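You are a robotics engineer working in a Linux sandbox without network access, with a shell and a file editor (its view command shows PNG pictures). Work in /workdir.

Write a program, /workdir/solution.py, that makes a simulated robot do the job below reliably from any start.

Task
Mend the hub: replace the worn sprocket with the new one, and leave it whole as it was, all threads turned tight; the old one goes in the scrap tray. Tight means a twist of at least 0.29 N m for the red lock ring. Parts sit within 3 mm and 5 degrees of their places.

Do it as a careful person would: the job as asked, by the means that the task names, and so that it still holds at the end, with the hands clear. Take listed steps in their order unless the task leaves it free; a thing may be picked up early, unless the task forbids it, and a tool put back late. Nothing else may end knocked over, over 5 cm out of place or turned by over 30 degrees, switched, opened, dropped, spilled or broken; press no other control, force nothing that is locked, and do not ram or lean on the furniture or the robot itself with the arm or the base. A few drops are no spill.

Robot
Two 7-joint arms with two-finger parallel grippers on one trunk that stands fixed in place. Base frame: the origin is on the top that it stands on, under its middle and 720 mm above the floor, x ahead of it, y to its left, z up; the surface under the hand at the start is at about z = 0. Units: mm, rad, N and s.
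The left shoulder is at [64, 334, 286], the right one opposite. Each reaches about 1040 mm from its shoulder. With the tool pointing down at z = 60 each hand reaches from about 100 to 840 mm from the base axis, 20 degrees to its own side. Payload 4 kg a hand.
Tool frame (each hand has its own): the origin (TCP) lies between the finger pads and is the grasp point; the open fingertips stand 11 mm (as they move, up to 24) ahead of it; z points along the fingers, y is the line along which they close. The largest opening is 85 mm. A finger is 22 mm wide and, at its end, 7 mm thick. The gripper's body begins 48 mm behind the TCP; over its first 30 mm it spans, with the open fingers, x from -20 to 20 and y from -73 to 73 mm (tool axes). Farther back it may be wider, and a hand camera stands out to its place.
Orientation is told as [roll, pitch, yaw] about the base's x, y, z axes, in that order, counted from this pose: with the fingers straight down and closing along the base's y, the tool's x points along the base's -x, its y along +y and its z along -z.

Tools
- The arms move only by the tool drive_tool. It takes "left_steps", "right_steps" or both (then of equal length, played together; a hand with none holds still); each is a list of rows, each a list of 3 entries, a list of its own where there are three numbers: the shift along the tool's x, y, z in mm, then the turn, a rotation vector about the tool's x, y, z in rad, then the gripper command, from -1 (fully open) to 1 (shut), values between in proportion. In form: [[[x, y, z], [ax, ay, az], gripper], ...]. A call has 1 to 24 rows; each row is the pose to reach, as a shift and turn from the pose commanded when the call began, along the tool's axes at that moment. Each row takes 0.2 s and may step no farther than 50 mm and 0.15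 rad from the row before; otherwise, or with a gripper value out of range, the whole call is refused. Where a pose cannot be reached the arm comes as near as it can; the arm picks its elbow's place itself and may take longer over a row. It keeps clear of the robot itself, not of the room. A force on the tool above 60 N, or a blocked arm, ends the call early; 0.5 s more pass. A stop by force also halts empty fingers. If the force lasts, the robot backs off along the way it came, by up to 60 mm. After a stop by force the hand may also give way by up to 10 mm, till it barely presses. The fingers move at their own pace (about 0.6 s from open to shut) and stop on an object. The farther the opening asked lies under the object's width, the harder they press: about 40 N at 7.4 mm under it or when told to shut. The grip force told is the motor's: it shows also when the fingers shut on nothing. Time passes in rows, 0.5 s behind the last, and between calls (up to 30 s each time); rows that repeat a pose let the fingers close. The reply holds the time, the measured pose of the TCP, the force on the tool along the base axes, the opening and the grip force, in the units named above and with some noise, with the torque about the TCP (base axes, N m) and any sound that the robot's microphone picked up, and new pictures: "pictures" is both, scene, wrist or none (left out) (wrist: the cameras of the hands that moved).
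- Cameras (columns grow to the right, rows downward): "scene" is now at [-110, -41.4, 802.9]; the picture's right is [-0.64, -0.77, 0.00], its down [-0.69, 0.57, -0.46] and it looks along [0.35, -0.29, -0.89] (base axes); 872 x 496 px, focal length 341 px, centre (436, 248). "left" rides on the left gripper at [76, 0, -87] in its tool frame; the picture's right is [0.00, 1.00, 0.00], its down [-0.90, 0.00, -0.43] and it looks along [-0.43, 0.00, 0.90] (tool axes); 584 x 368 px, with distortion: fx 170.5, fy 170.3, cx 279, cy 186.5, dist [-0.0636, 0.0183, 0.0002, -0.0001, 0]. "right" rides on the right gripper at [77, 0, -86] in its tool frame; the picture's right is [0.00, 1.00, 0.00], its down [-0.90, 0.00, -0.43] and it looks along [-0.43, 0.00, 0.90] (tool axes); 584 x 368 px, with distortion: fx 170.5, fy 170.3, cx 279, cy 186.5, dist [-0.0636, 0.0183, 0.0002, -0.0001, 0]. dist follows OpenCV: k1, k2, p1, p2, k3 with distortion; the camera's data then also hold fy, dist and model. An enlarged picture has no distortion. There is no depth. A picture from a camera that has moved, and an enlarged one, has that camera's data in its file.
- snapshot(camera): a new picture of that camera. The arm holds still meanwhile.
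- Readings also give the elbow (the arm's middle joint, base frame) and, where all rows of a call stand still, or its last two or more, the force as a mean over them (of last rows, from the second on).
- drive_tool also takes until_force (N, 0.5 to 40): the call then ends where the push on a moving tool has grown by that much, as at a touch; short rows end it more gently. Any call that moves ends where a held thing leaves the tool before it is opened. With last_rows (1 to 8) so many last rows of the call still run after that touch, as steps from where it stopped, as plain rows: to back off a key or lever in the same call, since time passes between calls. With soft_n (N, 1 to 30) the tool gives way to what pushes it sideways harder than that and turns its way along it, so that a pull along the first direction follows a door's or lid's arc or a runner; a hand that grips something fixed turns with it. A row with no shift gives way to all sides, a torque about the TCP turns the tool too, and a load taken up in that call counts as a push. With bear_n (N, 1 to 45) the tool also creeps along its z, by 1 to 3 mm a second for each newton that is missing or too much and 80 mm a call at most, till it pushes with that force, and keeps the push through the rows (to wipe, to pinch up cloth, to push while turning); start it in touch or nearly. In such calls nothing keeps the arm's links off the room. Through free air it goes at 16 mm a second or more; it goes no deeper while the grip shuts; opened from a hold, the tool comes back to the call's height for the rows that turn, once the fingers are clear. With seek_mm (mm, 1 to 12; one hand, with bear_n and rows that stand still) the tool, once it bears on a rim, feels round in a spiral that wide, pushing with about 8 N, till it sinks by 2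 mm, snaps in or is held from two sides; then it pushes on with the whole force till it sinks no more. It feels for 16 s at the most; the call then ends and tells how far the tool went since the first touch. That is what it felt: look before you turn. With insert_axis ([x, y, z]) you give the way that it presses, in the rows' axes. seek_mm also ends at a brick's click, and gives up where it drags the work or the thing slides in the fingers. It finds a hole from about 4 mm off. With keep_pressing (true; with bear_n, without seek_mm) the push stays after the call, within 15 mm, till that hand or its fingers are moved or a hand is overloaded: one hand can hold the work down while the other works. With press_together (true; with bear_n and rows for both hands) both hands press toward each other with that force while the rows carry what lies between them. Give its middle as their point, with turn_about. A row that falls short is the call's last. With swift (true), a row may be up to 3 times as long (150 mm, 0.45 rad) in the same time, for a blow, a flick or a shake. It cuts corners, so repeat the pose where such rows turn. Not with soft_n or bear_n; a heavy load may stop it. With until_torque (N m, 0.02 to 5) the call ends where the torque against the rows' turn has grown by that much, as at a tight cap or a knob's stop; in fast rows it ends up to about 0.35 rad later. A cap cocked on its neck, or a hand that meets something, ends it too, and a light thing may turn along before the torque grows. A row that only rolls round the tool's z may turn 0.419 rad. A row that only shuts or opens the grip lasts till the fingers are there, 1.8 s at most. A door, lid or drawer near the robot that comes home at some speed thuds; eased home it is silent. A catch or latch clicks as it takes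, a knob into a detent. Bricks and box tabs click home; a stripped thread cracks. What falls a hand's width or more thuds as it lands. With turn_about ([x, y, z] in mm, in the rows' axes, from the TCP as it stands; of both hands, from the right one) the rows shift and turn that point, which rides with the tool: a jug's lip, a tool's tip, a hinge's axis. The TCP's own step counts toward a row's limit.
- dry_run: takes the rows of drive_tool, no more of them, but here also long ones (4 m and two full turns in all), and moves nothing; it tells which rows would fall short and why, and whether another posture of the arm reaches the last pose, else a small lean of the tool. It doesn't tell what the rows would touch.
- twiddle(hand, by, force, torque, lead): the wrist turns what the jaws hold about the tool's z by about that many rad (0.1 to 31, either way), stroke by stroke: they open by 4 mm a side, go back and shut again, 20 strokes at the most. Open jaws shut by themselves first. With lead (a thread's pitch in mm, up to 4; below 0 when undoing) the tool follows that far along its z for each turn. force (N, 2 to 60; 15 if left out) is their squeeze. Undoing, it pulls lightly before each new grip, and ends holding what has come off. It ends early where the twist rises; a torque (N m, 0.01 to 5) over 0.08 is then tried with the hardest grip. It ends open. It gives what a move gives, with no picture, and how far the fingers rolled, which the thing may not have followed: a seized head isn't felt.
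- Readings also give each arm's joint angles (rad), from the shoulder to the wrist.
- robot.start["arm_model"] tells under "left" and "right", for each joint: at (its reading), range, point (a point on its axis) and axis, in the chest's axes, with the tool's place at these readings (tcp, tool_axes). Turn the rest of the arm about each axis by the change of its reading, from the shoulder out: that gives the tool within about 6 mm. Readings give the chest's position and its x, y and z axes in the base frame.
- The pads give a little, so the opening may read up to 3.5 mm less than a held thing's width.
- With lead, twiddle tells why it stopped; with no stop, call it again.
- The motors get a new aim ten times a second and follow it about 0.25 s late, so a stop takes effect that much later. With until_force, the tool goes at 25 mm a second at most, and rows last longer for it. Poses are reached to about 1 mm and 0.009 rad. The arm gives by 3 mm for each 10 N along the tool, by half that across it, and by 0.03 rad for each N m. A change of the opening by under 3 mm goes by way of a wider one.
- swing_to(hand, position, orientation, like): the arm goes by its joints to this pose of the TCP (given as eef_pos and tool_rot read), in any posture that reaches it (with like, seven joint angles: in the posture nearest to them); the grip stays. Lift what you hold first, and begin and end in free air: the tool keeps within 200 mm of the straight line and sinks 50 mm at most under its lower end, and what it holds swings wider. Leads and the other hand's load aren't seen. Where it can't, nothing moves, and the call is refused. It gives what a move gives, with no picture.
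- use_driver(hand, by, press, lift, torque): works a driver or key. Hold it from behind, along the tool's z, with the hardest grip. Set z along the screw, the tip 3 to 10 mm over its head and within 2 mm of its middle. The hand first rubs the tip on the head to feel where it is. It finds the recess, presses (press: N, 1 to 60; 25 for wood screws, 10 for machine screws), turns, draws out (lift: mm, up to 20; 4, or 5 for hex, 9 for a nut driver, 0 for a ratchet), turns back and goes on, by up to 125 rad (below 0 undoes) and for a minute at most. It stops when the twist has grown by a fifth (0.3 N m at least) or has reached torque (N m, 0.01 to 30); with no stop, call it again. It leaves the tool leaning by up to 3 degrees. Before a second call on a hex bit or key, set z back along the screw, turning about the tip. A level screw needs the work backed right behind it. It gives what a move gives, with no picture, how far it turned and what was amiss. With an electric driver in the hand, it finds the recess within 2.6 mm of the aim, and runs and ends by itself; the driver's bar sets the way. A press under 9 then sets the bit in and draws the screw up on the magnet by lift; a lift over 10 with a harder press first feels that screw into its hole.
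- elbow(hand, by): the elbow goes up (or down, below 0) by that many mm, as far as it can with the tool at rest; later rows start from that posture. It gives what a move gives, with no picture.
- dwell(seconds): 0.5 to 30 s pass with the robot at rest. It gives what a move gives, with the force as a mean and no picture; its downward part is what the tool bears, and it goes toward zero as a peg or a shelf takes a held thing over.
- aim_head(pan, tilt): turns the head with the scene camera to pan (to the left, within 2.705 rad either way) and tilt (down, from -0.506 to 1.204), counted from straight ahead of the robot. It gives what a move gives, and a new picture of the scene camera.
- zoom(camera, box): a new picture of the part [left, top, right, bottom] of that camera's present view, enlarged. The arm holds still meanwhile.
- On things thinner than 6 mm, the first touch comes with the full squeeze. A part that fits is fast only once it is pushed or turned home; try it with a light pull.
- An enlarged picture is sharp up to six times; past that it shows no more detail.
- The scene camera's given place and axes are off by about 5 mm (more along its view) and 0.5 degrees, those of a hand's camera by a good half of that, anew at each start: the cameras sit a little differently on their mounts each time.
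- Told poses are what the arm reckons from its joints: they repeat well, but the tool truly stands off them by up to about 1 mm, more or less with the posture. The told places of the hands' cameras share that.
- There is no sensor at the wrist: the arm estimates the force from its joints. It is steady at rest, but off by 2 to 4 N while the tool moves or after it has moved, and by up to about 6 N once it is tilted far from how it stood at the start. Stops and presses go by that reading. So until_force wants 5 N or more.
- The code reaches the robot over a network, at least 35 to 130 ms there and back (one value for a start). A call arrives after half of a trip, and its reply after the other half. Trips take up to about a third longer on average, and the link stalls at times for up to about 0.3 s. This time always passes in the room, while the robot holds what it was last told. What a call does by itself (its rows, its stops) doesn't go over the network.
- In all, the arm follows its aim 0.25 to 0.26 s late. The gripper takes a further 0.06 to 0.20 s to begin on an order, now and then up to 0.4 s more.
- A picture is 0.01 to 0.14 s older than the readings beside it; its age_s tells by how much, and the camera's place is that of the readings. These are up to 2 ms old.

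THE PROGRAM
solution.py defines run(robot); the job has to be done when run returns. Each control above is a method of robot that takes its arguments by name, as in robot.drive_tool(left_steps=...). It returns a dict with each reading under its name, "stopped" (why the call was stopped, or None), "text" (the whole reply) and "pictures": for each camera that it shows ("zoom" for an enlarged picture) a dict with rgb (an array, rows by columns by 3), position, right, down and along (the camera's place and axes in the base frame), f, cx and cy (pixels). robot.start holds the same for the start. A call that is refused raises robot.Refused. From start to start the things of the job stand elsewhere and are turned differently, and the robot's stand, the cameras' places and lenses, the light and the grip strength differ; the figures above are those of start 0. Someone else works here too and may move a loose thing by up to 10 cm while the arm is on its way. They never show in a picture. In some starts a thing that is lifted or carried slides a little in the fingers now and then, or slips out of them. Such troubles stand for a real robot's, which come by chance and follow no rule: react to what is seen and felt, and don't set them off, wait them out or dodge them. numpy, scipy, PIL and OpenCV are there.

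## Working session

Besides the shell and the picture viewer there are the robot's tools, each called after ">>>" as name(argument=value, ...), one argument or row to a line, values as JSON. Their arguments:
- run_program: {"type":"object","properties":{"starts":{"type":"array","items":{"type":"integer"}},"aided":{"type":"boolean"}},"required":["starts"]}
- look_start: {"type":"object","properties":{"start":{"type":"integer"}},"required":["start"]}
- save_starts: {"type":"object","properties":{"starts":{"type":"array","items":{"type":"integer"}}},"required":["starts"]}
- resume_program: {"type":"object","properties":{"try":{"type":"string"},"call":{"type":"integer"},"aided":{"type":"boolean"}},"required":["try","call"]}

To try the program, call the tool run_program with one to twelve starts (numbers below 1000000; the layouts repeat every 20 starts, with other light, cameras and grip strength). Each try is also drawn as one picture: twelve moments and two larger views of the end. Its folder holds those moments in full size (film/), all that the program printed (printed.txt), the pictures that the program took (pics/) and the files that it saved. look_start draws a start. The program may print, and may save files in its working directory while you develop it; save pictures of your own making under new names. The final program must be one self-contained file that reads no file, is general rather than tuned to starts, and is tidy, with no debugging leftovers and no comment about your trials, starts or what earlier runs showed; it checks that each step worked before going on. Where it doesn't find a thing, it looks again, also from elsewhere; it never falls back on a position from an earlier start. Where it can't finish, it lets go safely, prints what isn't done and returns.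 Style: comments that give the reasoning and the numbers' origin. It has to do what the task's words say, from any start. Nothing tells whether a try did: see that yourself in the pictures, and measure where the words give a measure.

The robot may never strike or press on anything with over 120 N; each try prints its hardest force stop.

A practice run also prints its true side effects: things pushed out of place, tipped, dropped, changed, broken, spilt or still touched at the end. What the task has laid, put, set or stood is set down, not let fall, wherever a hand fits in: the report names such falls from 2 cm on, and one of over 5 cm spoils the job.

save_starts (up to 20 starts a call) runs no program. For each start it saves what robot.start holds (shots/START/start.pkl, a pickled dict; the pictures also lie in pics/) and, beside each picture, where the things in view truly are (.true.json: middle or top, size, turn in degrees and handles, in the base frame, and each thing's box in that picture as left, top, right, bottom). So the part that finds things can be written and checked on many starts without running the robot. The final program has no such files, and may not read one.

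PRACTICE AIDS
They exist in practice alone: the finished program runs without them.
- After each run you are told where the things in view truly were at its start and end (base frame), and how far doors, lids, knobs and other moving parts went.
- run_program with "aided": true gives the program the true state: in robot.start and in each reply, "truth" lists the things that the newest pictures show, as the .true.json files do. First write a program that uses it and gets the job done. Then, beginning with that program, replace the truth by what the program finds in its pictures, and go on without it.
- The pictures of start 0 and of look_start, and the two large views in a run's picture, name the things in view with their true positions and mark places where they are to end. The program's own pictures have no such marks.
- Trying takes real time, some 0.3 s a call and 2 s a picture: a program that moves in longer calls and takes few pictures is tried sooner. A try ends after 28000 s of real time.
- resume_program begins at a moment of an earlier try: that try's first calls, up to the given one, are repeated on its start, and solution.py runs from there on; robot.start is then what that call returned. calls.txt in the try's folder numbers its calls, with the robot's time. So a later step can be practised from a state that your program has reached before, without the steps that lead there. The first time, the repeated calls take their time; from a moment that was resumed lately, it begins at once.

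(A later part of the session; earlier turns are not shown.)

```bash
cd /workdir/runs; ls; ls 012_start21; head -c 21000 012_start21/log.txt | cut -c1-210
```

```text
002_start2
003_start15
004_start15
005_start15
006_start15
007_start15
008_start12
008_start4
008_start5
008_start6
009_start1
009_start10
009_start11
009_start16
009_start6
009_start7
010_start20
010_start21
010_start22
010_start23
010_start24
010_start25
010_start26
010_start27
010_start28
010_start29
011_start30
011_start31
011_start32
011_start33
011_start34
011_start35
011_start36
011_start37
011_start38
011_start39
012_start16
012_start21
012_start25
012_start32
calls.txt
film
film.png
log.txt
pics
printed.txt
solution.py
   #1 4.6 drive 20 l [317.2, 364.7, 480.2] [0.0, -0.004, -0.002] F [1.1, -0.6, 0.1] Tz -0.03 w 85.0 0.1 [ 0.26 -0.12  0.32  1.41  0.04  1.84 -3.06]  
STEP find the parts
   #2 snapshot scene
   #3 zoom scene
measure scene chain guard [606.2 148.4  71. ] yaw -0.3 tilt [0. 0.] share 0.41 ERR [ 6.2  8.4 -0.5] yaw -0.3 true tilt 0
   #4 snapshot scene
   #5 zoom scene
measure scene new sprocket [798.6 260.6  23. ] yaw 22.0 tilt [0. 0.] share 0.79 ERR [ 9.6 10.6  0. ] yaw 0.0 true tilt 0
   #6 snapshot scene
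   #7 zoom scene
measure scene scrap tray [371.7 119.3  25. ] yaw -0.1 tilt [0. 0.] share 0.50 
travel 49.2 [606.2  148.43 201.  ] 2 [ 0.32  0.71  0.    1.16  0.    1.27 -2.41]
   #8 9.5 swing 0 l [605.7, 148.3, 200.6] [-0.002, 0.005, -1.054] F [-0.2, -0.3, 1.0] Tz -0.09 w 85.0 0.1 [ 0.34  0.72  0.03  1.15 -0.02  1.28 -2.39]  
   #9 10.3 drive 1 l [606.5, 148.6, 201.8] [0.004, -0.009, -1.054] F [-0.4, -0.2, -0.2] Tz -0.03 w 85.0 0.1   
   #10 zoom left
measure left chain guard [604.  137.4  65.2] yaw -0.2 tilt [-0.2 -0.2] share 0.72 ERR [ 4.  -2.6 -6.3] yaw -0.2 true tilt 0
   #11 zoom left
   #12 12.7 drive 5 l [606.2, 148.9, 201.8] [0.005, 0.007, -3.058] F [-0.2, -0.6, 1.0] Tz -0.03 w 85.0 0.0   
   #13 zoom left
   #14 15.4 drive 5 l [606.1, 148.1, 201.1] [-0.005, 0.002, 1.225] F [-0.7, -1.0, 1.4] Tz -0.04 w 85.0 0.1   
   #15 zoom left
calibrate left [np.float64(0.72), np.float64(0.71), np.float64(0.71)] [-1.69 -0.56 -6.6  -0.06 -0.15 -0.01] [600.4 139.1  71. ] yaw -0.2 tilt [0. 0.] ERR [ 0.4 -0.9 -0.5] yaw -0.2 true tilt 0
STEP bring the lock ring to the bench
travel 48.7 [600.45 139.08 260.  ] 2 [0.34 0.74 0.   1.24 0.   1.16 2.28]
   #16 16.8 drive 2 l [606.4, 149.2, 272.4] [-0.005, 0.002, 1.23] F [-0.9, -1.0, 0.0] Tz -0.08 w 85.0 0.2   
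   #17 19.4 swing 0 l [564.7, 118.0, 212.1] [0.185, 0.014, 0.735] F [0.6, -0.8, 0.2] Tz -0.07 w 85.0 0.1 [ 0.12  0.89 -0.78  1.    0.58  1.63  1.65]  
   #18 22.1 swing 0 l [600.2, 139.0, 260.4] [0.0, 0.002, 0.517] F [-1.6, -0.4, -0.1] Tz -0.03 w 85.0 0.1 [ 0.32  0.67 -0.03  1.04  0.02  1.43  2.28]  
   #19 23.2 drive 3 l [601.2, 138.7, 159.5] [0.002, -0.004, 0.527] F [-1.9, -0.3, 1.4] Tz -0.08 w 85.0 0.0   
   #20 24.6 drive 2 l [600.7, 139.8, 159.5] [0.002, -0.004, 0.527] F [-1.4, -0.4, 0.7] Tz -0.02 w 66.3 0.1   
   #21 25.6 drive 1 l [600.1, 138.7, 133.6] [-0.001, 0.005, 0.519] F [-0.8, -0.3, 1.0] Tz -0.08 w 66.3 0.1   
   #22 zoom left
measure left chain guard [600.8 138.6  71.3] yaw -0.2 tilt [-0.  -0.1] share 0.66 ERR [ 0.8 -1.4 -0.2] yaw -0.2 true tilt 0
   #23 26.8 drive 2 l [601.8, 138.1, 110.8] [-0.002, -0.003, 0.516] F [-0.1, -0.3, 1.1] Tz -0.1 w 66.3 0.1   
   #24 27.6 drive 1 l [600.5, 138.9, 109.4] [-0.003, -0.003, 0.525] F [-0.3, -0.7, 1.8] Tz 0.01 w 66.3 0.1   
   #25 28.4 drive 1 l [600.3, 139.1, 110.5] [0.0, 0.005, 0.518] F [-0.5, -0.5, 0.5] Tz -0.09 w 66.3 0.1   
   #26 30.0 drive 5 l [601.1, 138.3, 94.0] [0.007, -0.005, 0.517] F [-0.5, -1.0, 0.1] Tz -0.02 w 66.3 0.0   
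   #27 30.8 drive 1 l [601.2, 138.2, 94.0] [-0.002, -0.002, 0.527] F [-1.0, -1.2, -0.2] Tz -0.06 w 66.3 0.0   
   #28 31.6 drive 1 l [601.1, 139.3, 94.4] [0.002, 0.007, 0.517] F [-0.9, -1.7, -0.2] Tz 0.05 w 66.3 0.1   
   #29 32.4 drive 1 l [600.3, 138.1, 93.0] [-0.002, -0.004, 0.516] F [0.6, -0.9, 0.2] Tz -0.06 w 66.3 0.0   
   #30 34.1 drive 2 l [600.0, 139.0, 93.4] [0.004, -0.002, 0.524] F [-1.4, 2.0, 0.9] Tz 0.0 w 56.2 29.1   
width lock ring 56.2
   #31 38.6 drive 11 l [600.5, 140.1, 94.3] [0.005, 0.003, -1.353] F [-1.5, 4.0, -0.4] Tz -0.06 w 56.2 29.9 [ 0.87  1.07  1.16  1.35 -0.97  1.33 -1.49]  
   #32 40.7 drive 2 l [600.5, 140.0, 94.3] [0.006, 0.005, -1.348] F [-0.8, -0.5, 0.9] Tz -0.04 w 65.9 0.0   
   #33 45.0 drive 12 l [600.7, 138.6, 94.3] [-0.005, -0.002, 0.503] F [-0.8, -0.5, 1.3] Tz -0.02 w 65.9 0.1 [-0.15  1.11 -1.13  1.3   0.99  1.31  1.67]  
   #34 45.8 drive 1 l [600.9, 138.2, 95.6] [0.004, -0.002, 0.524] F [0.4, -0.3, 1.4] Tz -0.16 w 65.9 0.1   
   #35 46.6 drive 1 l [600.9, 139.3, 94.5] [-0.005, 0.002, 0.521] F [-0.5, -0.6, 1.3] Tz -0.01 w 65.9 0.1   
   #36 47.4 drive 1 l [600.9, 138.3, 95.5] [0.004, -0.002, 0.522] F [-1.3, 0.2, 1.1] Tz -0.11 w 65.9 0.1   
   #37 49.1 drive 2 l [600.3, 139.2, 95.6] [0.007, -0.002, 0.524] F [-2.4, 2.8, 3.9] Tz -0.04 w 54.2 29.9   
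width lock ring 54.2
   #38 53.1 drive 11 l [600.7, 139.5, 96.9] [0.002, 0.004, -1.358] F [-2.3, 3.3, 1.8] Tz -0.1 w 54.2 28.7 [ 0.86  1.05  1.13  1.34 -0.94  1.32 -1.5 ]  
   #39 54.7 drive 2 l [600.8, 139.3, 96.9] [0.002, 0.005, -1.354] F [0.4, 0.3, 1.4] Tz 0.09 w 66.3 0.0   
   #40 58.9 drive 12 l [601.4, 138.7, 97.0] [0.0, -0.002, 0.502] F [-1.3, -0.6, 1.0] Tz 0.02 w 66.3 0.1 [-0.12  1.07 -1.05  1.29  0.92  1.28  1.71]  
   #41 59.7 drive 1 l [599.5, 138.5, 94.9] [0.001, -0.002, 0.529] F [-0.1, -0.5, 1.8] Tz 0.05 w 66.3 0.1   
   #42 60.5 drive 1 l [601.1, 138.3, 96.5] [0.002, 0.007, 0.52] F [-0.1, -0.3, 0.0] Tz -0.03 w 66.3 0.1   
   #43 61.3 drive 1 l [600.8, 138.5, 95.6] [0.0, -0.005, 0.522] F [-0.6, -0.4, 0.6] Tz 0.03 w 66.3 0.1   
   #44 63.2 drive 2 l [600.8, 139.4, 96.1] [0.004, -0.004, 0.524] F [-1.4, 1.9, 2.3] Tz 0.01 w 56.2 30.2   
width lock ring 56.2
   #45 67.3 drive 11 l [600.6, 139.3, 97.4] [0.006, 0.002, -1.356] F [-2.3, 2.2, 0.5] Tz -0.08 w 56.2 29.9 [ 0.83  1.01  1.04  1.34 -0.87  1.26 -1.54]  
   #46 69.3 drive 2 l [600.6, 139.2, 97.4] [0.005, 0.002, -1.353] F [-0.6, -1.9, 0.8] Tz -0.14 w 65.9 0.0   
   #47 73.7 drive 12 l [601.4, 139.0, 97.4] [-0.003, -0.003, 0.508] F [-0.6, -0.8, 0.3] Tz -0.04 w 65.9 0.2 [-0.15  1.13 -1.16  1.29  1.02  1.34  1.66]  
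   #48 74.5 drive 1 l [600.7, 138.3, 97.1] [0.006, -0.005, 0.523] F [-0.5, -1.4, -0.6] Tz -0.07 w 65.9 0.1   
   #49 75.9 drive 2 l [600.8, 139.5, 97.9] [0.007, 0.002, 0.525] F [-2.1, 1.1, 2.1] Tz -0.13 w 55.4 30.0   
width lock ring 55.4
   #50 80.1 drive 11 l [600.7, 139.1, 98.9] [0.004, 0.004, -1.351] F [-4.5, 2.0, 1.4] Tz -0.07 w 55.4 29.0 [ 0.82  0.99  1.    1.34 -0.84  1.25 -1.57]  
   #51 82.1 drive 2 l [600.8, 139.0, 98.9] [0.003, 0.003, -1.349] F [-1.1, -0.9, 0.5] Tz -0.04 w 66.3 0.1   
   #52 86.3 drive 12 l [600.9, 138.6, 98.2] [0.002, 0.0, 0.508] F [-1.1, -0.3, 0.2] Tz -0.06 w 66.3 0.0 [-0.12  1.08 -1.06  1.28  0.93  1.29  1.7 ]  
   #53 87.1 drive 1 l [600.6, 138.2, 97.9] [0.004, 0.002, 0.52] F [-1.0, -1.0, 0.4] Tz -0.09 w 66.3 0.0   
   #54 87.9 drive 1 l [601.3, 138.9, 97.8] [-0.005, -0.003, 0.527] F [-1.3, -0.9, -0.1] Tz -0.16 w 66.3 0.1   
   #55 88.9 drive 1 l [600.4, 138.7, 98.1] [0.002, 0.0, 0.52] F [-0.6, -0.8, 1.5] Tz -0.13 w 66.3 0.1   
   #56 90.6 drive 2 l [600.2, 139.2, 98.8] [0.005, 0.0, 0.522] F [-1.1, -1.0, 1.4] Tz -0.07 w 55.8 29.8   
width lock ring 55.8
   #57 94.7 drive 11 l [600.4, 140.0, 100.0] [0.004, 0.002, -1.356] F [1.3, 2.7, 1.1] Tz -0.02 w 55.4 29.5 [ 0.87  1.06  1.17  1.34 -0.97  1.34 -1.49]  
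   #58 96.1 drive 2 l [600.5, 138.8, 100.2] [0.003, 0.001, -1.365] F [-0.1, -1.1, 0.8] Tz 0.02 w 66.3 0.0   
   #59 100.1 drive 11 l [600.1, 139.2, 100.4] [-0.002, -0.002, 0.52] F [-0.3, -1.0, 1.7] Tz -0.03 w 66.3 0.1 [-0.13  1.07 -1.06  1.29  0.92  1.29  1.69]  
   #60 100.9 drive 1 l [600.9, 138.1, 99.0] [0.0, -0.002, 0.523] F [-0.9, -1.1, 1.7] Tz -0.09 w 66.3 0.2   
   #61 101.7 drive 1 l [600.8, 138.4, 99.1] [0.001, 0.007, 0.515] F [-1.3, -1.3, 1.9] Tz -0.01 w 66.3 0.1   
   #62 103.6 drive 2 l [600.5, 139.4, 99.1] [0.007, 0.004, 0.515] F [-3.3, 0.7, 2.7] Tz -0.16 w 55.8 30.2   
width lock ring 55.8
   #63 107.7 drive 11 l [600.8, 139.2, 100.4] [-0.003, 0.004, -1.356] F [-2.4, 1.9, -0.5] Tz -0.03 w 55.8 29.5 [ 0.86  1.07  1.17  1.33 -0.97  1.35 -1.49]  
   #64 109.1 drive 4 l [600.6, 138.4, 106.7] [-0.004, 0.0, -1.361] F [0.1, -1.2, -0.9] Tz -0.07 w 55.8 30.2   
way bench [514.2 330.6  16. ] yaw 0.0 tilt [0. 0.] 0.525172175455868
   #66 110.5 drive 3 l [601.0, 138.5, 121.7] [-0.004, 0.0, -1.363] F [-1.8, -0.4, -2.1] Tz -0.1 w 55.8 29.6   
   #67 zoom left
load lock ring [601.  137.  113.9] yaw -0.1 tilt [ 0.6 -0.2] share 0.62 slid [ 0.16 -2.16 -0.42  0.24  0.59  0.  ] ERR [ 0.9 -2.  -1.1] yaw 0.0 true tilt 1
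   #68 113.8 drive 13 l [514.4, 332.3, 64.5] [0.003, -0.002, -1.363] F [0.0, -2.2, -0.2] Tz -0.05 w 55.8 28.9 [ 0.67  0.95  1.15  1.84 -1.    1.08 -0.89]  
   #69 zoom left
load lock ring [514.4 331.1  57. ] yaw -0.1 tilt [ 0.2 -0.6] share 0.57 slid [-0.03  0.26  0.35  0.41  0.05  0.  ] ERR [ 0.4 -0.8  0. ] yaw 0.0 true tilt 1
   #70 114.8 drive 1 l [514.4, 331.8, 53.5] [0.004, -0.016, -1.363] F [-1.1, -0.1, 1.3] Tz -0.04 w 55.8 29.4   
   #71 118.2 drive 14 l [514.3, 332.7, 23.0] [0.007, -0.012, -1.362] F [-1.9, -1.6, 6.7] Tz -0.08 w 55.8 29.9 [ 0.63  1.    1.07  1.87 -1.09  1.   -0.83]  
down [514.4 331.4  15.5] yaw -0.1 tilt [-0.1 -0.1] over goal -0.5
   #72 119.8 drive 2 l [514.2, 332.9, 23.0] [0.005, -0.012, -1.361] F [-0.7, -1.1, 2.2] Tz -0.14 w 65.9 0.1   
   #73 121.0 drive 3 l [514.5, 332.0, 35.8] [0.007, -0.012, -1.362] F [-1.3, -1.1, -0.9] Tz -0.11 w 65.9 0.1   
   #74 122.0 drive 2 l [513.7, 331.9, 80.5] [0.007, -0.012, -1.362] F [-0.3, -0.7, -0.9] Tz -0.06 w 65.9 0.1   
   #75 zoom left
measure left lock ring [514.2 331.3  14.9] yaw -0.0 tilt [-0.1  0.1] share 0.70 ERR [ 1.2 -0.8 -1.1] yaw 0.0 true tilt 0
STEP bring the chain guard to the bench
take chain guard left [586.6 163.6  84.9] yaw -60.2 tilt [ 14.2 -24.9] 0.0 1
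travel 48.7 [586.58 163.6  260.  ] 2 [ 0.07  0.56  0.    1.77 -0.76  0.65  1.56]
   #76 124.2 drive 5 l [514.3, 332.9, 251.3] [0.007, -0.012, -1.362] F [-0.6, -0.9, -0.7] Tz -0.13 w 65.5 0.0   
   #77 132.0 swing 0 l [586.3, 163.5, 259.6] [-0.002, 0.524, 2.091] F [-1.0, 0.2, 1.2] Tz -0.06 w 65.9 0.0 [ 0.08  0.42  0.01  1.63 -0.58  0.88  1.31]  
   #78 133.2 drive 3 l [586.9, 163.5, 160.2] [0.002, 0.522, 2.091] F [-1.7, -1.6, 1.8] Tz 0.11 w 65.9 0.0   
   #79 134.6 drive 2 l [586.7, 163.7, 159.9] [0.002, 0.522, 2.091] F [-1.8, -2.1, 1.7] Tz 0.1 w 82.7 0.1   
   #80 zoom left
measure left chain guard [601.  139.2  71.4] yaw -0.2 tilt [-0.1 -0.1] share 0.81 ERR [ 1.  -0.7 -0.1] yaw -0.2 true tilt 0
   #81 135.8 drive 2 l [586.4, 163.9, 115.5] [0.002, 0.522, 2.091] F [-1.4, -1.9, 2.4] Tz 0.04 w 82.7 0.0   
   #82 zoom left
measure left chain guard [601.3 139.   71.3] yaw -0.2 tilt [-0.  -0.3] share 0.81 ERR [ 1.3 -1.  -0.2] yaw -0.2 true tilt 0
   #83 137.0 drive 2 l [586.8, 163.9, 91.5] [0.003, 0.522, 2.091] F [-1.9, -1.1, 2.7] Tz 0.18 w 82.7 0.0   
   #84 137.8 drive 1 l [588.0, 164.2, 92.3] [-0.007, 0.523, 2.087] F [-2.3, -1.8, 1.9] Tz 0.12 w 82.7 0.0   
   #85 138.6 drive 1 l [586.6, 164.5, 92.4] [0.001, 0.529, 2.091] F [-1.4, -1.5, 1.9] Tz 0.07 w 82.7 0.0   
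   #86 139.9 drive 3 l [586.8, 163.9, 84.2] [0.0, 0.522, 2.089] F [-1.0, -2.3, 3.0] Tz 0.07 w 82.7 0.0   
   #87 141.8 drive 2 l [587.4, 163.8, 86.7] [-0.003, 0.522, 2.089] F [-2.6, -1.7, 5.3] Tz 0.12 w 72.2 30.1   
width chain guard 72.2
way bench [834.2  -9.4   9. ] yaw 20.0 tilt [0. 0.] 0.773049146340625
   #89 144.2 drive 8 l [586.9, 163.3, 120.4] [0.004, 0.52, 2.091] F [-1.1, -1.9, -1.0] Tz 0.15 w 72.2 29.5   
   #90 zoom left
load chain guard [601.3 138.5 105.3] yaw -0.3 tilt [ 0.4 -0. ] share 0.79 slid [0.61 0.01 0.64 0.11 0.01 0.01] ERR [ 1.2 -0.4  0.8] yaw -0.3 true tilt 0
   #91 149.7 drive 23 l [812.4, 9.8, 65.0] [-0.007, 0.531, 2.442] F [-2.2, -0.8, 1.3] Tz 0.1 w 72.2 29.4 [ 0.43  1.14  0.27  0.86 -0.63  0.72  0.71]  
   #92 zoom left
load chain guard [834.   -8.9  50.6] yaw 20.0 tilt [-0.4 -0. ] share 0.84 slid [-0.86 -0.25  0.41  0.11  0.05 -0.1 ] ERR [ 1.  -0.9  1.1] yaw 0.0 true tilt 0
   #93 150.6 drive 1 l [813.2, 9.1, 54.4] [0.002, 0.525, 2.445] F [-1.0, -1.2, 0.6] Tz 0.13 w 72.2 29.8   
   #94 151.5 drive 1 l [812.8, 9.8, 52.8] [0.002, 0.524, 2.445] F [-1.0, -2.2, 1.1] Tz 0.09 w 72.2 29.2   
   #95 152.3 drive 1 l [812.1, 8.7, 53.9] [-0.007, 0.529, 2.442] F [-0.5, -1.8, 0.5] Tz 0.11 w 72.2 29.7   
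   #96 155.7 drive 14 l [813.2, 9.0, 25.0] [-0.002, 0.525, 2.444] F [-3.1, -1.3, 6.6] Tz 0.1 w 72.2 29.0 [ 0.43  1.21  0.27  0.86 -0.68  0.67  0.75]  
down [834.7  -9.7  10.4] yaw 20.0 tilt [ 0. -0.] over goal 1.4
   #97 157.3 drive 2 l [813.1, 9.3, 24.8] [-0.004, 0.525, 2.444] F [-1.7, -1.1, 2.2] Tz 0.17 w 83.1 0.1   
   #98 158.6 drive 3 l [813.0, 9.5, 35.7] [-0.004, 0.525, 2.442] F [-1.4, -1.5, 0.4] Tz -0.02 w 83.1 0.1   
   #99 159.6 drive 2 l [813.1, 9.5, 80.0] [-0.003, 0.524, 2.442] F [-1.0, -2.8, 1.0] Tz 0.16 w 83.1 0.1   
   #100 zoom left
measure left chain guard [834.8  -8.7  10. ] yaw 20.0 tilt [ 0.  -0.2] share 0.83 ERR [ 0.8 -0.7  0.5] yaw -0.0 true tilt 0
STEP bring the worn sprocket to the tray
take worn sprocket left [586.7 115.4  76.9] yaw 59.8 tilt [14.4 24.8] 0.0 1
travel 48.7 [586.69 115.43 260.  ] 2 [ 0.66  0.78  0.    1.31  0.56  1.19 -1.96]
   #101 161.4 drive 5 l [813.1, 9.8, 256.4] [-0.003, 0.524, 2.443] F [-0.6, -1.6, 0.9] Tz 0.02 w 83.1 0.0   
   #102 168.8 swing 0 l [586.6, 115.6, 259.9] [0.002, 0.522, -2.1] F [1.4, 0.0, 0.1] Tz 0.08 w 83.1 0.1 [ 0.68  0.68  0.04  1.16  0.5   1.39 -1.8 ]  
   #103 170.0 drive 3 l [585.8, 115.3, 159.5] [-0.002, 0.523, -2.1] F [-0.8, -0.7, 1.4] Tz -0.07 w 83.1 0.1   
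   #104 171.0 drive 2 l [586.3, 115.6, 160.1] [-0.002, 0.523, -2.1] F [0.4, -0.4, 0.6] Tz -0.02 w 79.2 0.1   
   #105 zoom left
measure left worn sprocket [600.7 139.2  63.2] yaw -0.4 tilt [-0.2  1.8] share 0.93 ERR [ 0.7 -0.9  1.2] yaw -0.4 true tilt 0
   #106 172.2 drive 2 l [587.4, 115.8, 107.0] [-0.002, 0.525, -2.1] F [0.4, 0.6, 2.0] Tz -0.09 w 79.2 0.1   
   #107 zoom left
measure left worn sprocket [601.1 138.9  62.3] yaw -0.4 tilt [0.1 0. ] share 0.79 ERR [ 1.1 -1.1  0.3] yaw -0.4 true tilt 0
   #108 173.4 drive 2 l [587.3, 115.7, 83.3] [-0.003, 0.523, -2.1] F [-0.6, 0.2, 1.8] Tz -0.07 w 79.2 0.2   
   #109 174.3 drive 1 l [586.9, 114.2, 83.7] [0.005, 0.527, -2.096] F [-0.2, 0.0, 0.3] Tz -0.06 w 79.2 0.0   
   #110 175.1 drive 1 l [587.2, 115.5, 84.4] [-0.002, 0.522, -2.099] F [0.3, 0.0, 0.5] Tz -0.09 w 79.2 0.1   
   #111 176.3 drive 3 l [587.8, 115.3, 77.5] [-0.002, 0.523, -2.109] F [-0.6, 0.5, 0.8] Tz -0.09 w 79.2 0.1   
   #112 177.7 drive 2 l [587.7, 116.2, 78.8] [0.004, 0.527, -2.098] F [-1.0, 1.3, 4.2] Tz 0.18 w 67.9 29.7   
width worn sprocket 67.9
way tray [365.9 109.9   8. ] yaw 0.0 tilt [0. 0.] 0.0010053537448276861
   #114 180.0 drive 8 l [587.3, 116.1, 117.0] [0.004, 0.525, -2.101] F [0.3, -0.3, -1.6] Tz -0.14 w 67.9 30.0   
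   #115 zoom left
load worn sprocket [600.4 138.4 100.4] yaw -0.5 tilt [0.2 0.2] share 0.80 slid [-0.34 -0.41  0.29 -0.08  0.1   0.06] ERR [ 0.4 -0.6  0.4] yaw -0.5 true tilt 0
   #116 183.3 drive 13 l [353.2, 88.1, 61.7] [0.002, 0.525, -2.1] F [1.2, -0.3, -0.3] Tz 0.08 w 67.9 29.5 [ 1.08  0.72  0.05  1.91  0.56  0.88 -2.53]  
   #117 zoom left
load worn sprocket [366.2 110.5  46.1] yaw -0.4 tilt [1.2 1.8] share 0.72 slid [-0.06  0.1   1.   -1.68  0.94 -0.  ] ERR [ 0.1 -0.5  1.1] yaw -0.4 true tilt 0
   #118 zoom left
measure left scrap tray [368.  106.4  25. ] yaw 0.1 tilt [0. 0.] share 0.50 ERR [-2.  -3.6 -0.5] yaw 0.1 true tilt 0
   #119 184.5 drive 1 l [354.3, 83.5, 48.2] [0.003, 0.569, -2.088] F [0.4, 0.3, 0.1] Tz 0.12 w 67.9 29.5   
   #120 185.3 drive 1 l [355.5, 82.5, 48.9] [0.01, 0.56, -2.093] F [-0.6, -0.3, -0.3] Tz -0.05 w 67.9 29.9   
   #121 186.1 drive 1 l [355.2, 83.8, 48.6] [0.003, 0.566, -2.087] F [-0.1, -1.4, -0.3] Tz 0.0 w 67.9 29.0   
   #122 189.3 drive 12 l [354.6, 83.1, 24.5] [0.002, 0.559, -2.096] F [0.0, 0.7, 0.6] Tz -0.04 w 67.9 28.8 [ 1.12  0.82  0.08  1.88  0.58  0.83 -2.58] stopped in row 12 (left hand): the force on the tool change
down [367.8 106.    9.8] yaw -0.1 tilt [0.2 0.1] over goal 1.8
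   #123 190.5 drive 2 l [354.5, 83.2, 24.4] [0.002, 0.559, -2.096] F [0.2, 0.2, 0.2] Tz -0.01 w 79.6 0.0   
   #124 191.9 drive 4 l [354.3, 83.8, 39.9] [0.002, 0.559, -2.096] F [0.4, 0.1, -0.5] Tz 0.01 w 79.6 0.1   
   #125 192.9 drive 2 l [354.0, 84.0, 85.2] [0.004, 0.557, -2.096] F [0.2, -0.1, -0.9] Tz -0.02 w 79.6 0.0   
   #126 zoom left
measure left worn sprocket [367.7 106.3  10. ] yaw -0.2 tilt [-1.1  2. ] share 0.92 ERR [ 0.7 -0.7  2. ] yaw -0.2 true tilt 0
STEP bring the new sprocket to the hub
take new sprocket left [771.3 268.   37.9] yaw -38.0 tilt [ 22.6 -17.6] 0.0 1
travel 44.2 [771.28 268.04 160.  ] 3 [-0.06  0.83  0.    1.21 -0.5   0.76  1.03]
   #127 194.1 drive 2 l [354.0, 83.0, 159.2] [0.005, 0.555, -2.096] F [0.0, 0.3, -0.5] Tz -0.17 w 79.6 0.1   
   #128 197.0 swing 0 l [312.9, 366.9, 481.0] [-0.002, -0.009, 0.004] F [0.7, -1.3, 1.1] Tz 0.01 w 79.6 0.1 [ 0.25 -0.13  0.32  1.42  0.04  1.84 -3.06]  
   #129 209.5 swing 0 l [770.8, 268.1, 160.1] [0.009, 0.526, 2.487] F [-1.0, -1.7, 2.5] Tz 0.03 w 79.6 0.0 [-0.07  0.83 -0.02  1.21 -0.49  0.76  1.02]  
   #130 210.3 drive 1 l [771.8, 268.2, 160.0] [-0.007, 0.523, 2.471] F [-1.6, -1.2, 2.1] Tz 0.24 w 79.6 0.1   
   #131 211.3 drive 2 l [771.9, 268.3, 160.1] [-0.005, 0.523, 2.472] F [-1.7, -1.1, 2.1] Tz 0.22 w 79.6 0.0   
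   #132 zoom left
measure left new sprocket [790.4 249.5  25.7] yaw 22.1 tilt [ 0.3 -0.3] share 1.00 ERR [ 1.4 -0.5  2.7] yaw 0.1 true tilt 0
   #133 212.9 drive 4 l [768.5, 266.8, 67.5] [-0.005, 0.524, 2.48] F [-1.3, -1.6, 2.0] Tz 0.1 w 79.6 0.0   
   #134 zoom left
measure left new sprocket [790.5 249.4  25.6] yaw 22.1 tilt [-1.2  0.9] share 0.89 ERR [ 1.5 -0.7  2.6] yaw 0.1 true tilt 0
   #135 214.4 drive 2 l [768.7, 265.7, 45.8] [0.002, 0.517, 2.482] F [-0.7, -1.4, 2.3] Tz 0.13 w 79.6 0.0   
   #136 215.2 drive 1 l [769.5, 266.1, 44.1] [0.002, 0.529, 2.482] F [-1.0, -2.1, 1.2] Tz 0.12 w 79.6 0.0   
   #137 216.0 drive 1 l [768.6, 266.2, 45.4] [-0.005, 0.522, 2.478] F [-1.3, -1.8, 0.9] Tz 0.06 w 79.6 0.0   
   #138 217.2 drive 3 l [769.5, 266.2, 37.1] [0.002, 0.527, 2.484] F [-0.8, -1.1, 2.8] Tz 0.15 w 79.6 0.0   
   #139 218.9 drive 2 l [769.5, 266.2, 40.1] [0.0, 0.527, 2.484] F [1.4, -2.2, 4.1] Tz 0.01 w 67.9 29.4   
width new sprocket 67.9
way hub [600.4 139.1  62. ] yaw -0.2 tilt [0. 0.] 0.07257269231171051
   #141 220.6 drive 5 l [769.2, 266.2, 59.1] [0.002, 0.525, 2.477] F [-1.6, -2.0, -0.6] Tz 0.18 w 67.9 30.0   
   #142 zoom left
load new sprocket [790.  249.5  42.7] yaw 21.4 tilt [-0.  -0.3] share 0.69 slid [ 0.05  0.38  0.78  0.24 -0.3  -0.25] ERR [ 1.  -0.4  0.7] yaw -0.6 true tilt 0
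   #143 224.0 drive 13 l [587.2, 161.7, 118.1] [0.005, 0.525, 2.107] F [0.3, -1.2, 1.0] Tz 0.04 w 67.9 29.8 [-0.16  0.66 -0.35  1.8  -0.52  0.44  1.39]  
   #144 zoom left
load new sprocket [600.5 138.3 101.1] yaw 0.1 tilt [ 0.1 -0.2] share 0.81 slid [ 0.03 -0.34 -0.67 -0.03  0.12 -0.02] ERR [ 1.5 -0.7  0.1] yaw 0.1 true tilt 0
   #145 zoom left
aim axle [0.93 0.2 ] share 1.00
   #146 225.1 drive 1 l [587.8, 162.3, 107.4] [0.01, 0.532, 2.1] F [-0.1, -1.3, 2.2] Tz 0.02 w 67.9 29.6   
   #147 225.9 drive 1 l [588.7, 164.0, 108.2] [0.007, 0.524, 2.106] F [-0.2, -2.1, 0.0] Tz 0.16 w 67.9 29.4   
   #148 226.7 drive 1 l [587.7, 162.3, 107.9] [0.0, 0.534, 2.103] F [0.7, -1.8, 0.2] Tz -0.04 w 67.9 29.6   
   #149 229.9 drive 13 l [588.5, 162.2, 78.8] [0.004, 0.529, 2.096] F [-2.8, -1.4, 5.6] Tz 0.18 w 67.9 29.7 [-0.19  0.76 -0.39  1.82 -0.52  0.35  1.46]  
down [601.6 138.6  61.9] yaw -0.5 tilt [-0.1 -0. ] over goal -0.1
   #150 231.9 drive 2 l [588.5, 162.3, 78.8] [0.004, 0.529, 2.096] F [-0.7, -2.1, 1.4] Tz 0.08 w 79.6 0.1   
   #151 233.3 drive 4 l [588.5, 162.8, 91.2] [0.004, 0.529, 2.094] F [-1.0, -1.3, 0.1] Tz 0.08 w 79.6 0.0   
   #152 234.3 drive 2 l [588.2, 162.5, 136.6] [0.004, 0.529, 2.096] F [-0.4, -1.3, 0.6] Tz 0.11 w 79.6 0.0   
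   #153 zoom left
measure left new sprocket [601.7 139.   62.4] yaw -0.5 tilt [-0.1 -0.2] share 0.87 ERR [ 1.7 -1.   0.4] yaw -0.5 true tilt 0
STEP bring the chain guard to the hub
take chain guard left [812.8   9.8  22.9] yaw -40.1 tilt [ 21.9 -18.4] 0.0 1
travel 49.2 [812.84   9.82 160.  ] 2 [ 0.33  1.05  0.    0.74 -0.24  0.87  0.47]
   #154 235.3 drive 1 l [588.8, 162.1, 162.9] [0.002, 0.529, 2.094] F [-1.1, -2.0, 0.4] Tz -0.06 w 79.6 0.0   
   #155 238.7 swing 0 l [812.9, 10.1, 159.3] [0.002, 0.522, 2.44] F [-1.8, -1.8, 1.0] Tz 0.09 w 79.6 0.1 [ 0.33  1.05  0.    0.74 -0.24  0.88  0.48]  
   #156 239.4 drive 1 l [812.4, 9.6, 160.8] [0.002, 0.524, 2.449] F [-1.7, -2.0, 1.1] Tz 0.22 w 79.6 0.0   
   #157 240.4 drive 2 l [812.4, 9.2, 160.8] [-0.002, 0.526, 2.447] F [-1.6, -1.5, 1.4] Tz 0.05 w 83.5 0.0   
   #158 zoom left
measure left chain guard [834.9  -8.5   9.8] yaw 20.0 tilt [-0.  -0.2] share 0.90 ERR [ 0.9 -0.5  0.3] yaw -0.0 true tilt 0
   #159 242.0 drive 4 l [813.7, 11.0, 52.7] [-0.002, 0.527, 2.437] F [-1.4, -1.6, 2.2] Tz 0.1 w 83.5 0.1   
   #160 zoom left
measure left chain guard [834.8  -8.4   9.6] yaw 20.0 tilt [ 0.  -0.1] share 0.81 ERR [ 0.8 -0.4  0.1] yaw -0.0 true tilt 0
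   #161 243.2 drive 2 l [811.9, 9.6, 29.6] [0.007, 0.518, 2.45] F [-1.1, -1.2, 3.1] Tz 0.1 w 83.5 0.2   
   #162 244.0 drive 1 l [813.4, 10.6, 30.8] [-0.002, 0.526, 2.436] F [-2.3, -1.6, 1.5] Tz 0.14 w 83.5 0.1   
   #163 244.8 drive 1 l [812.4, 9.2, 29.2] [-0.002, 0.523, 2.445] 
```

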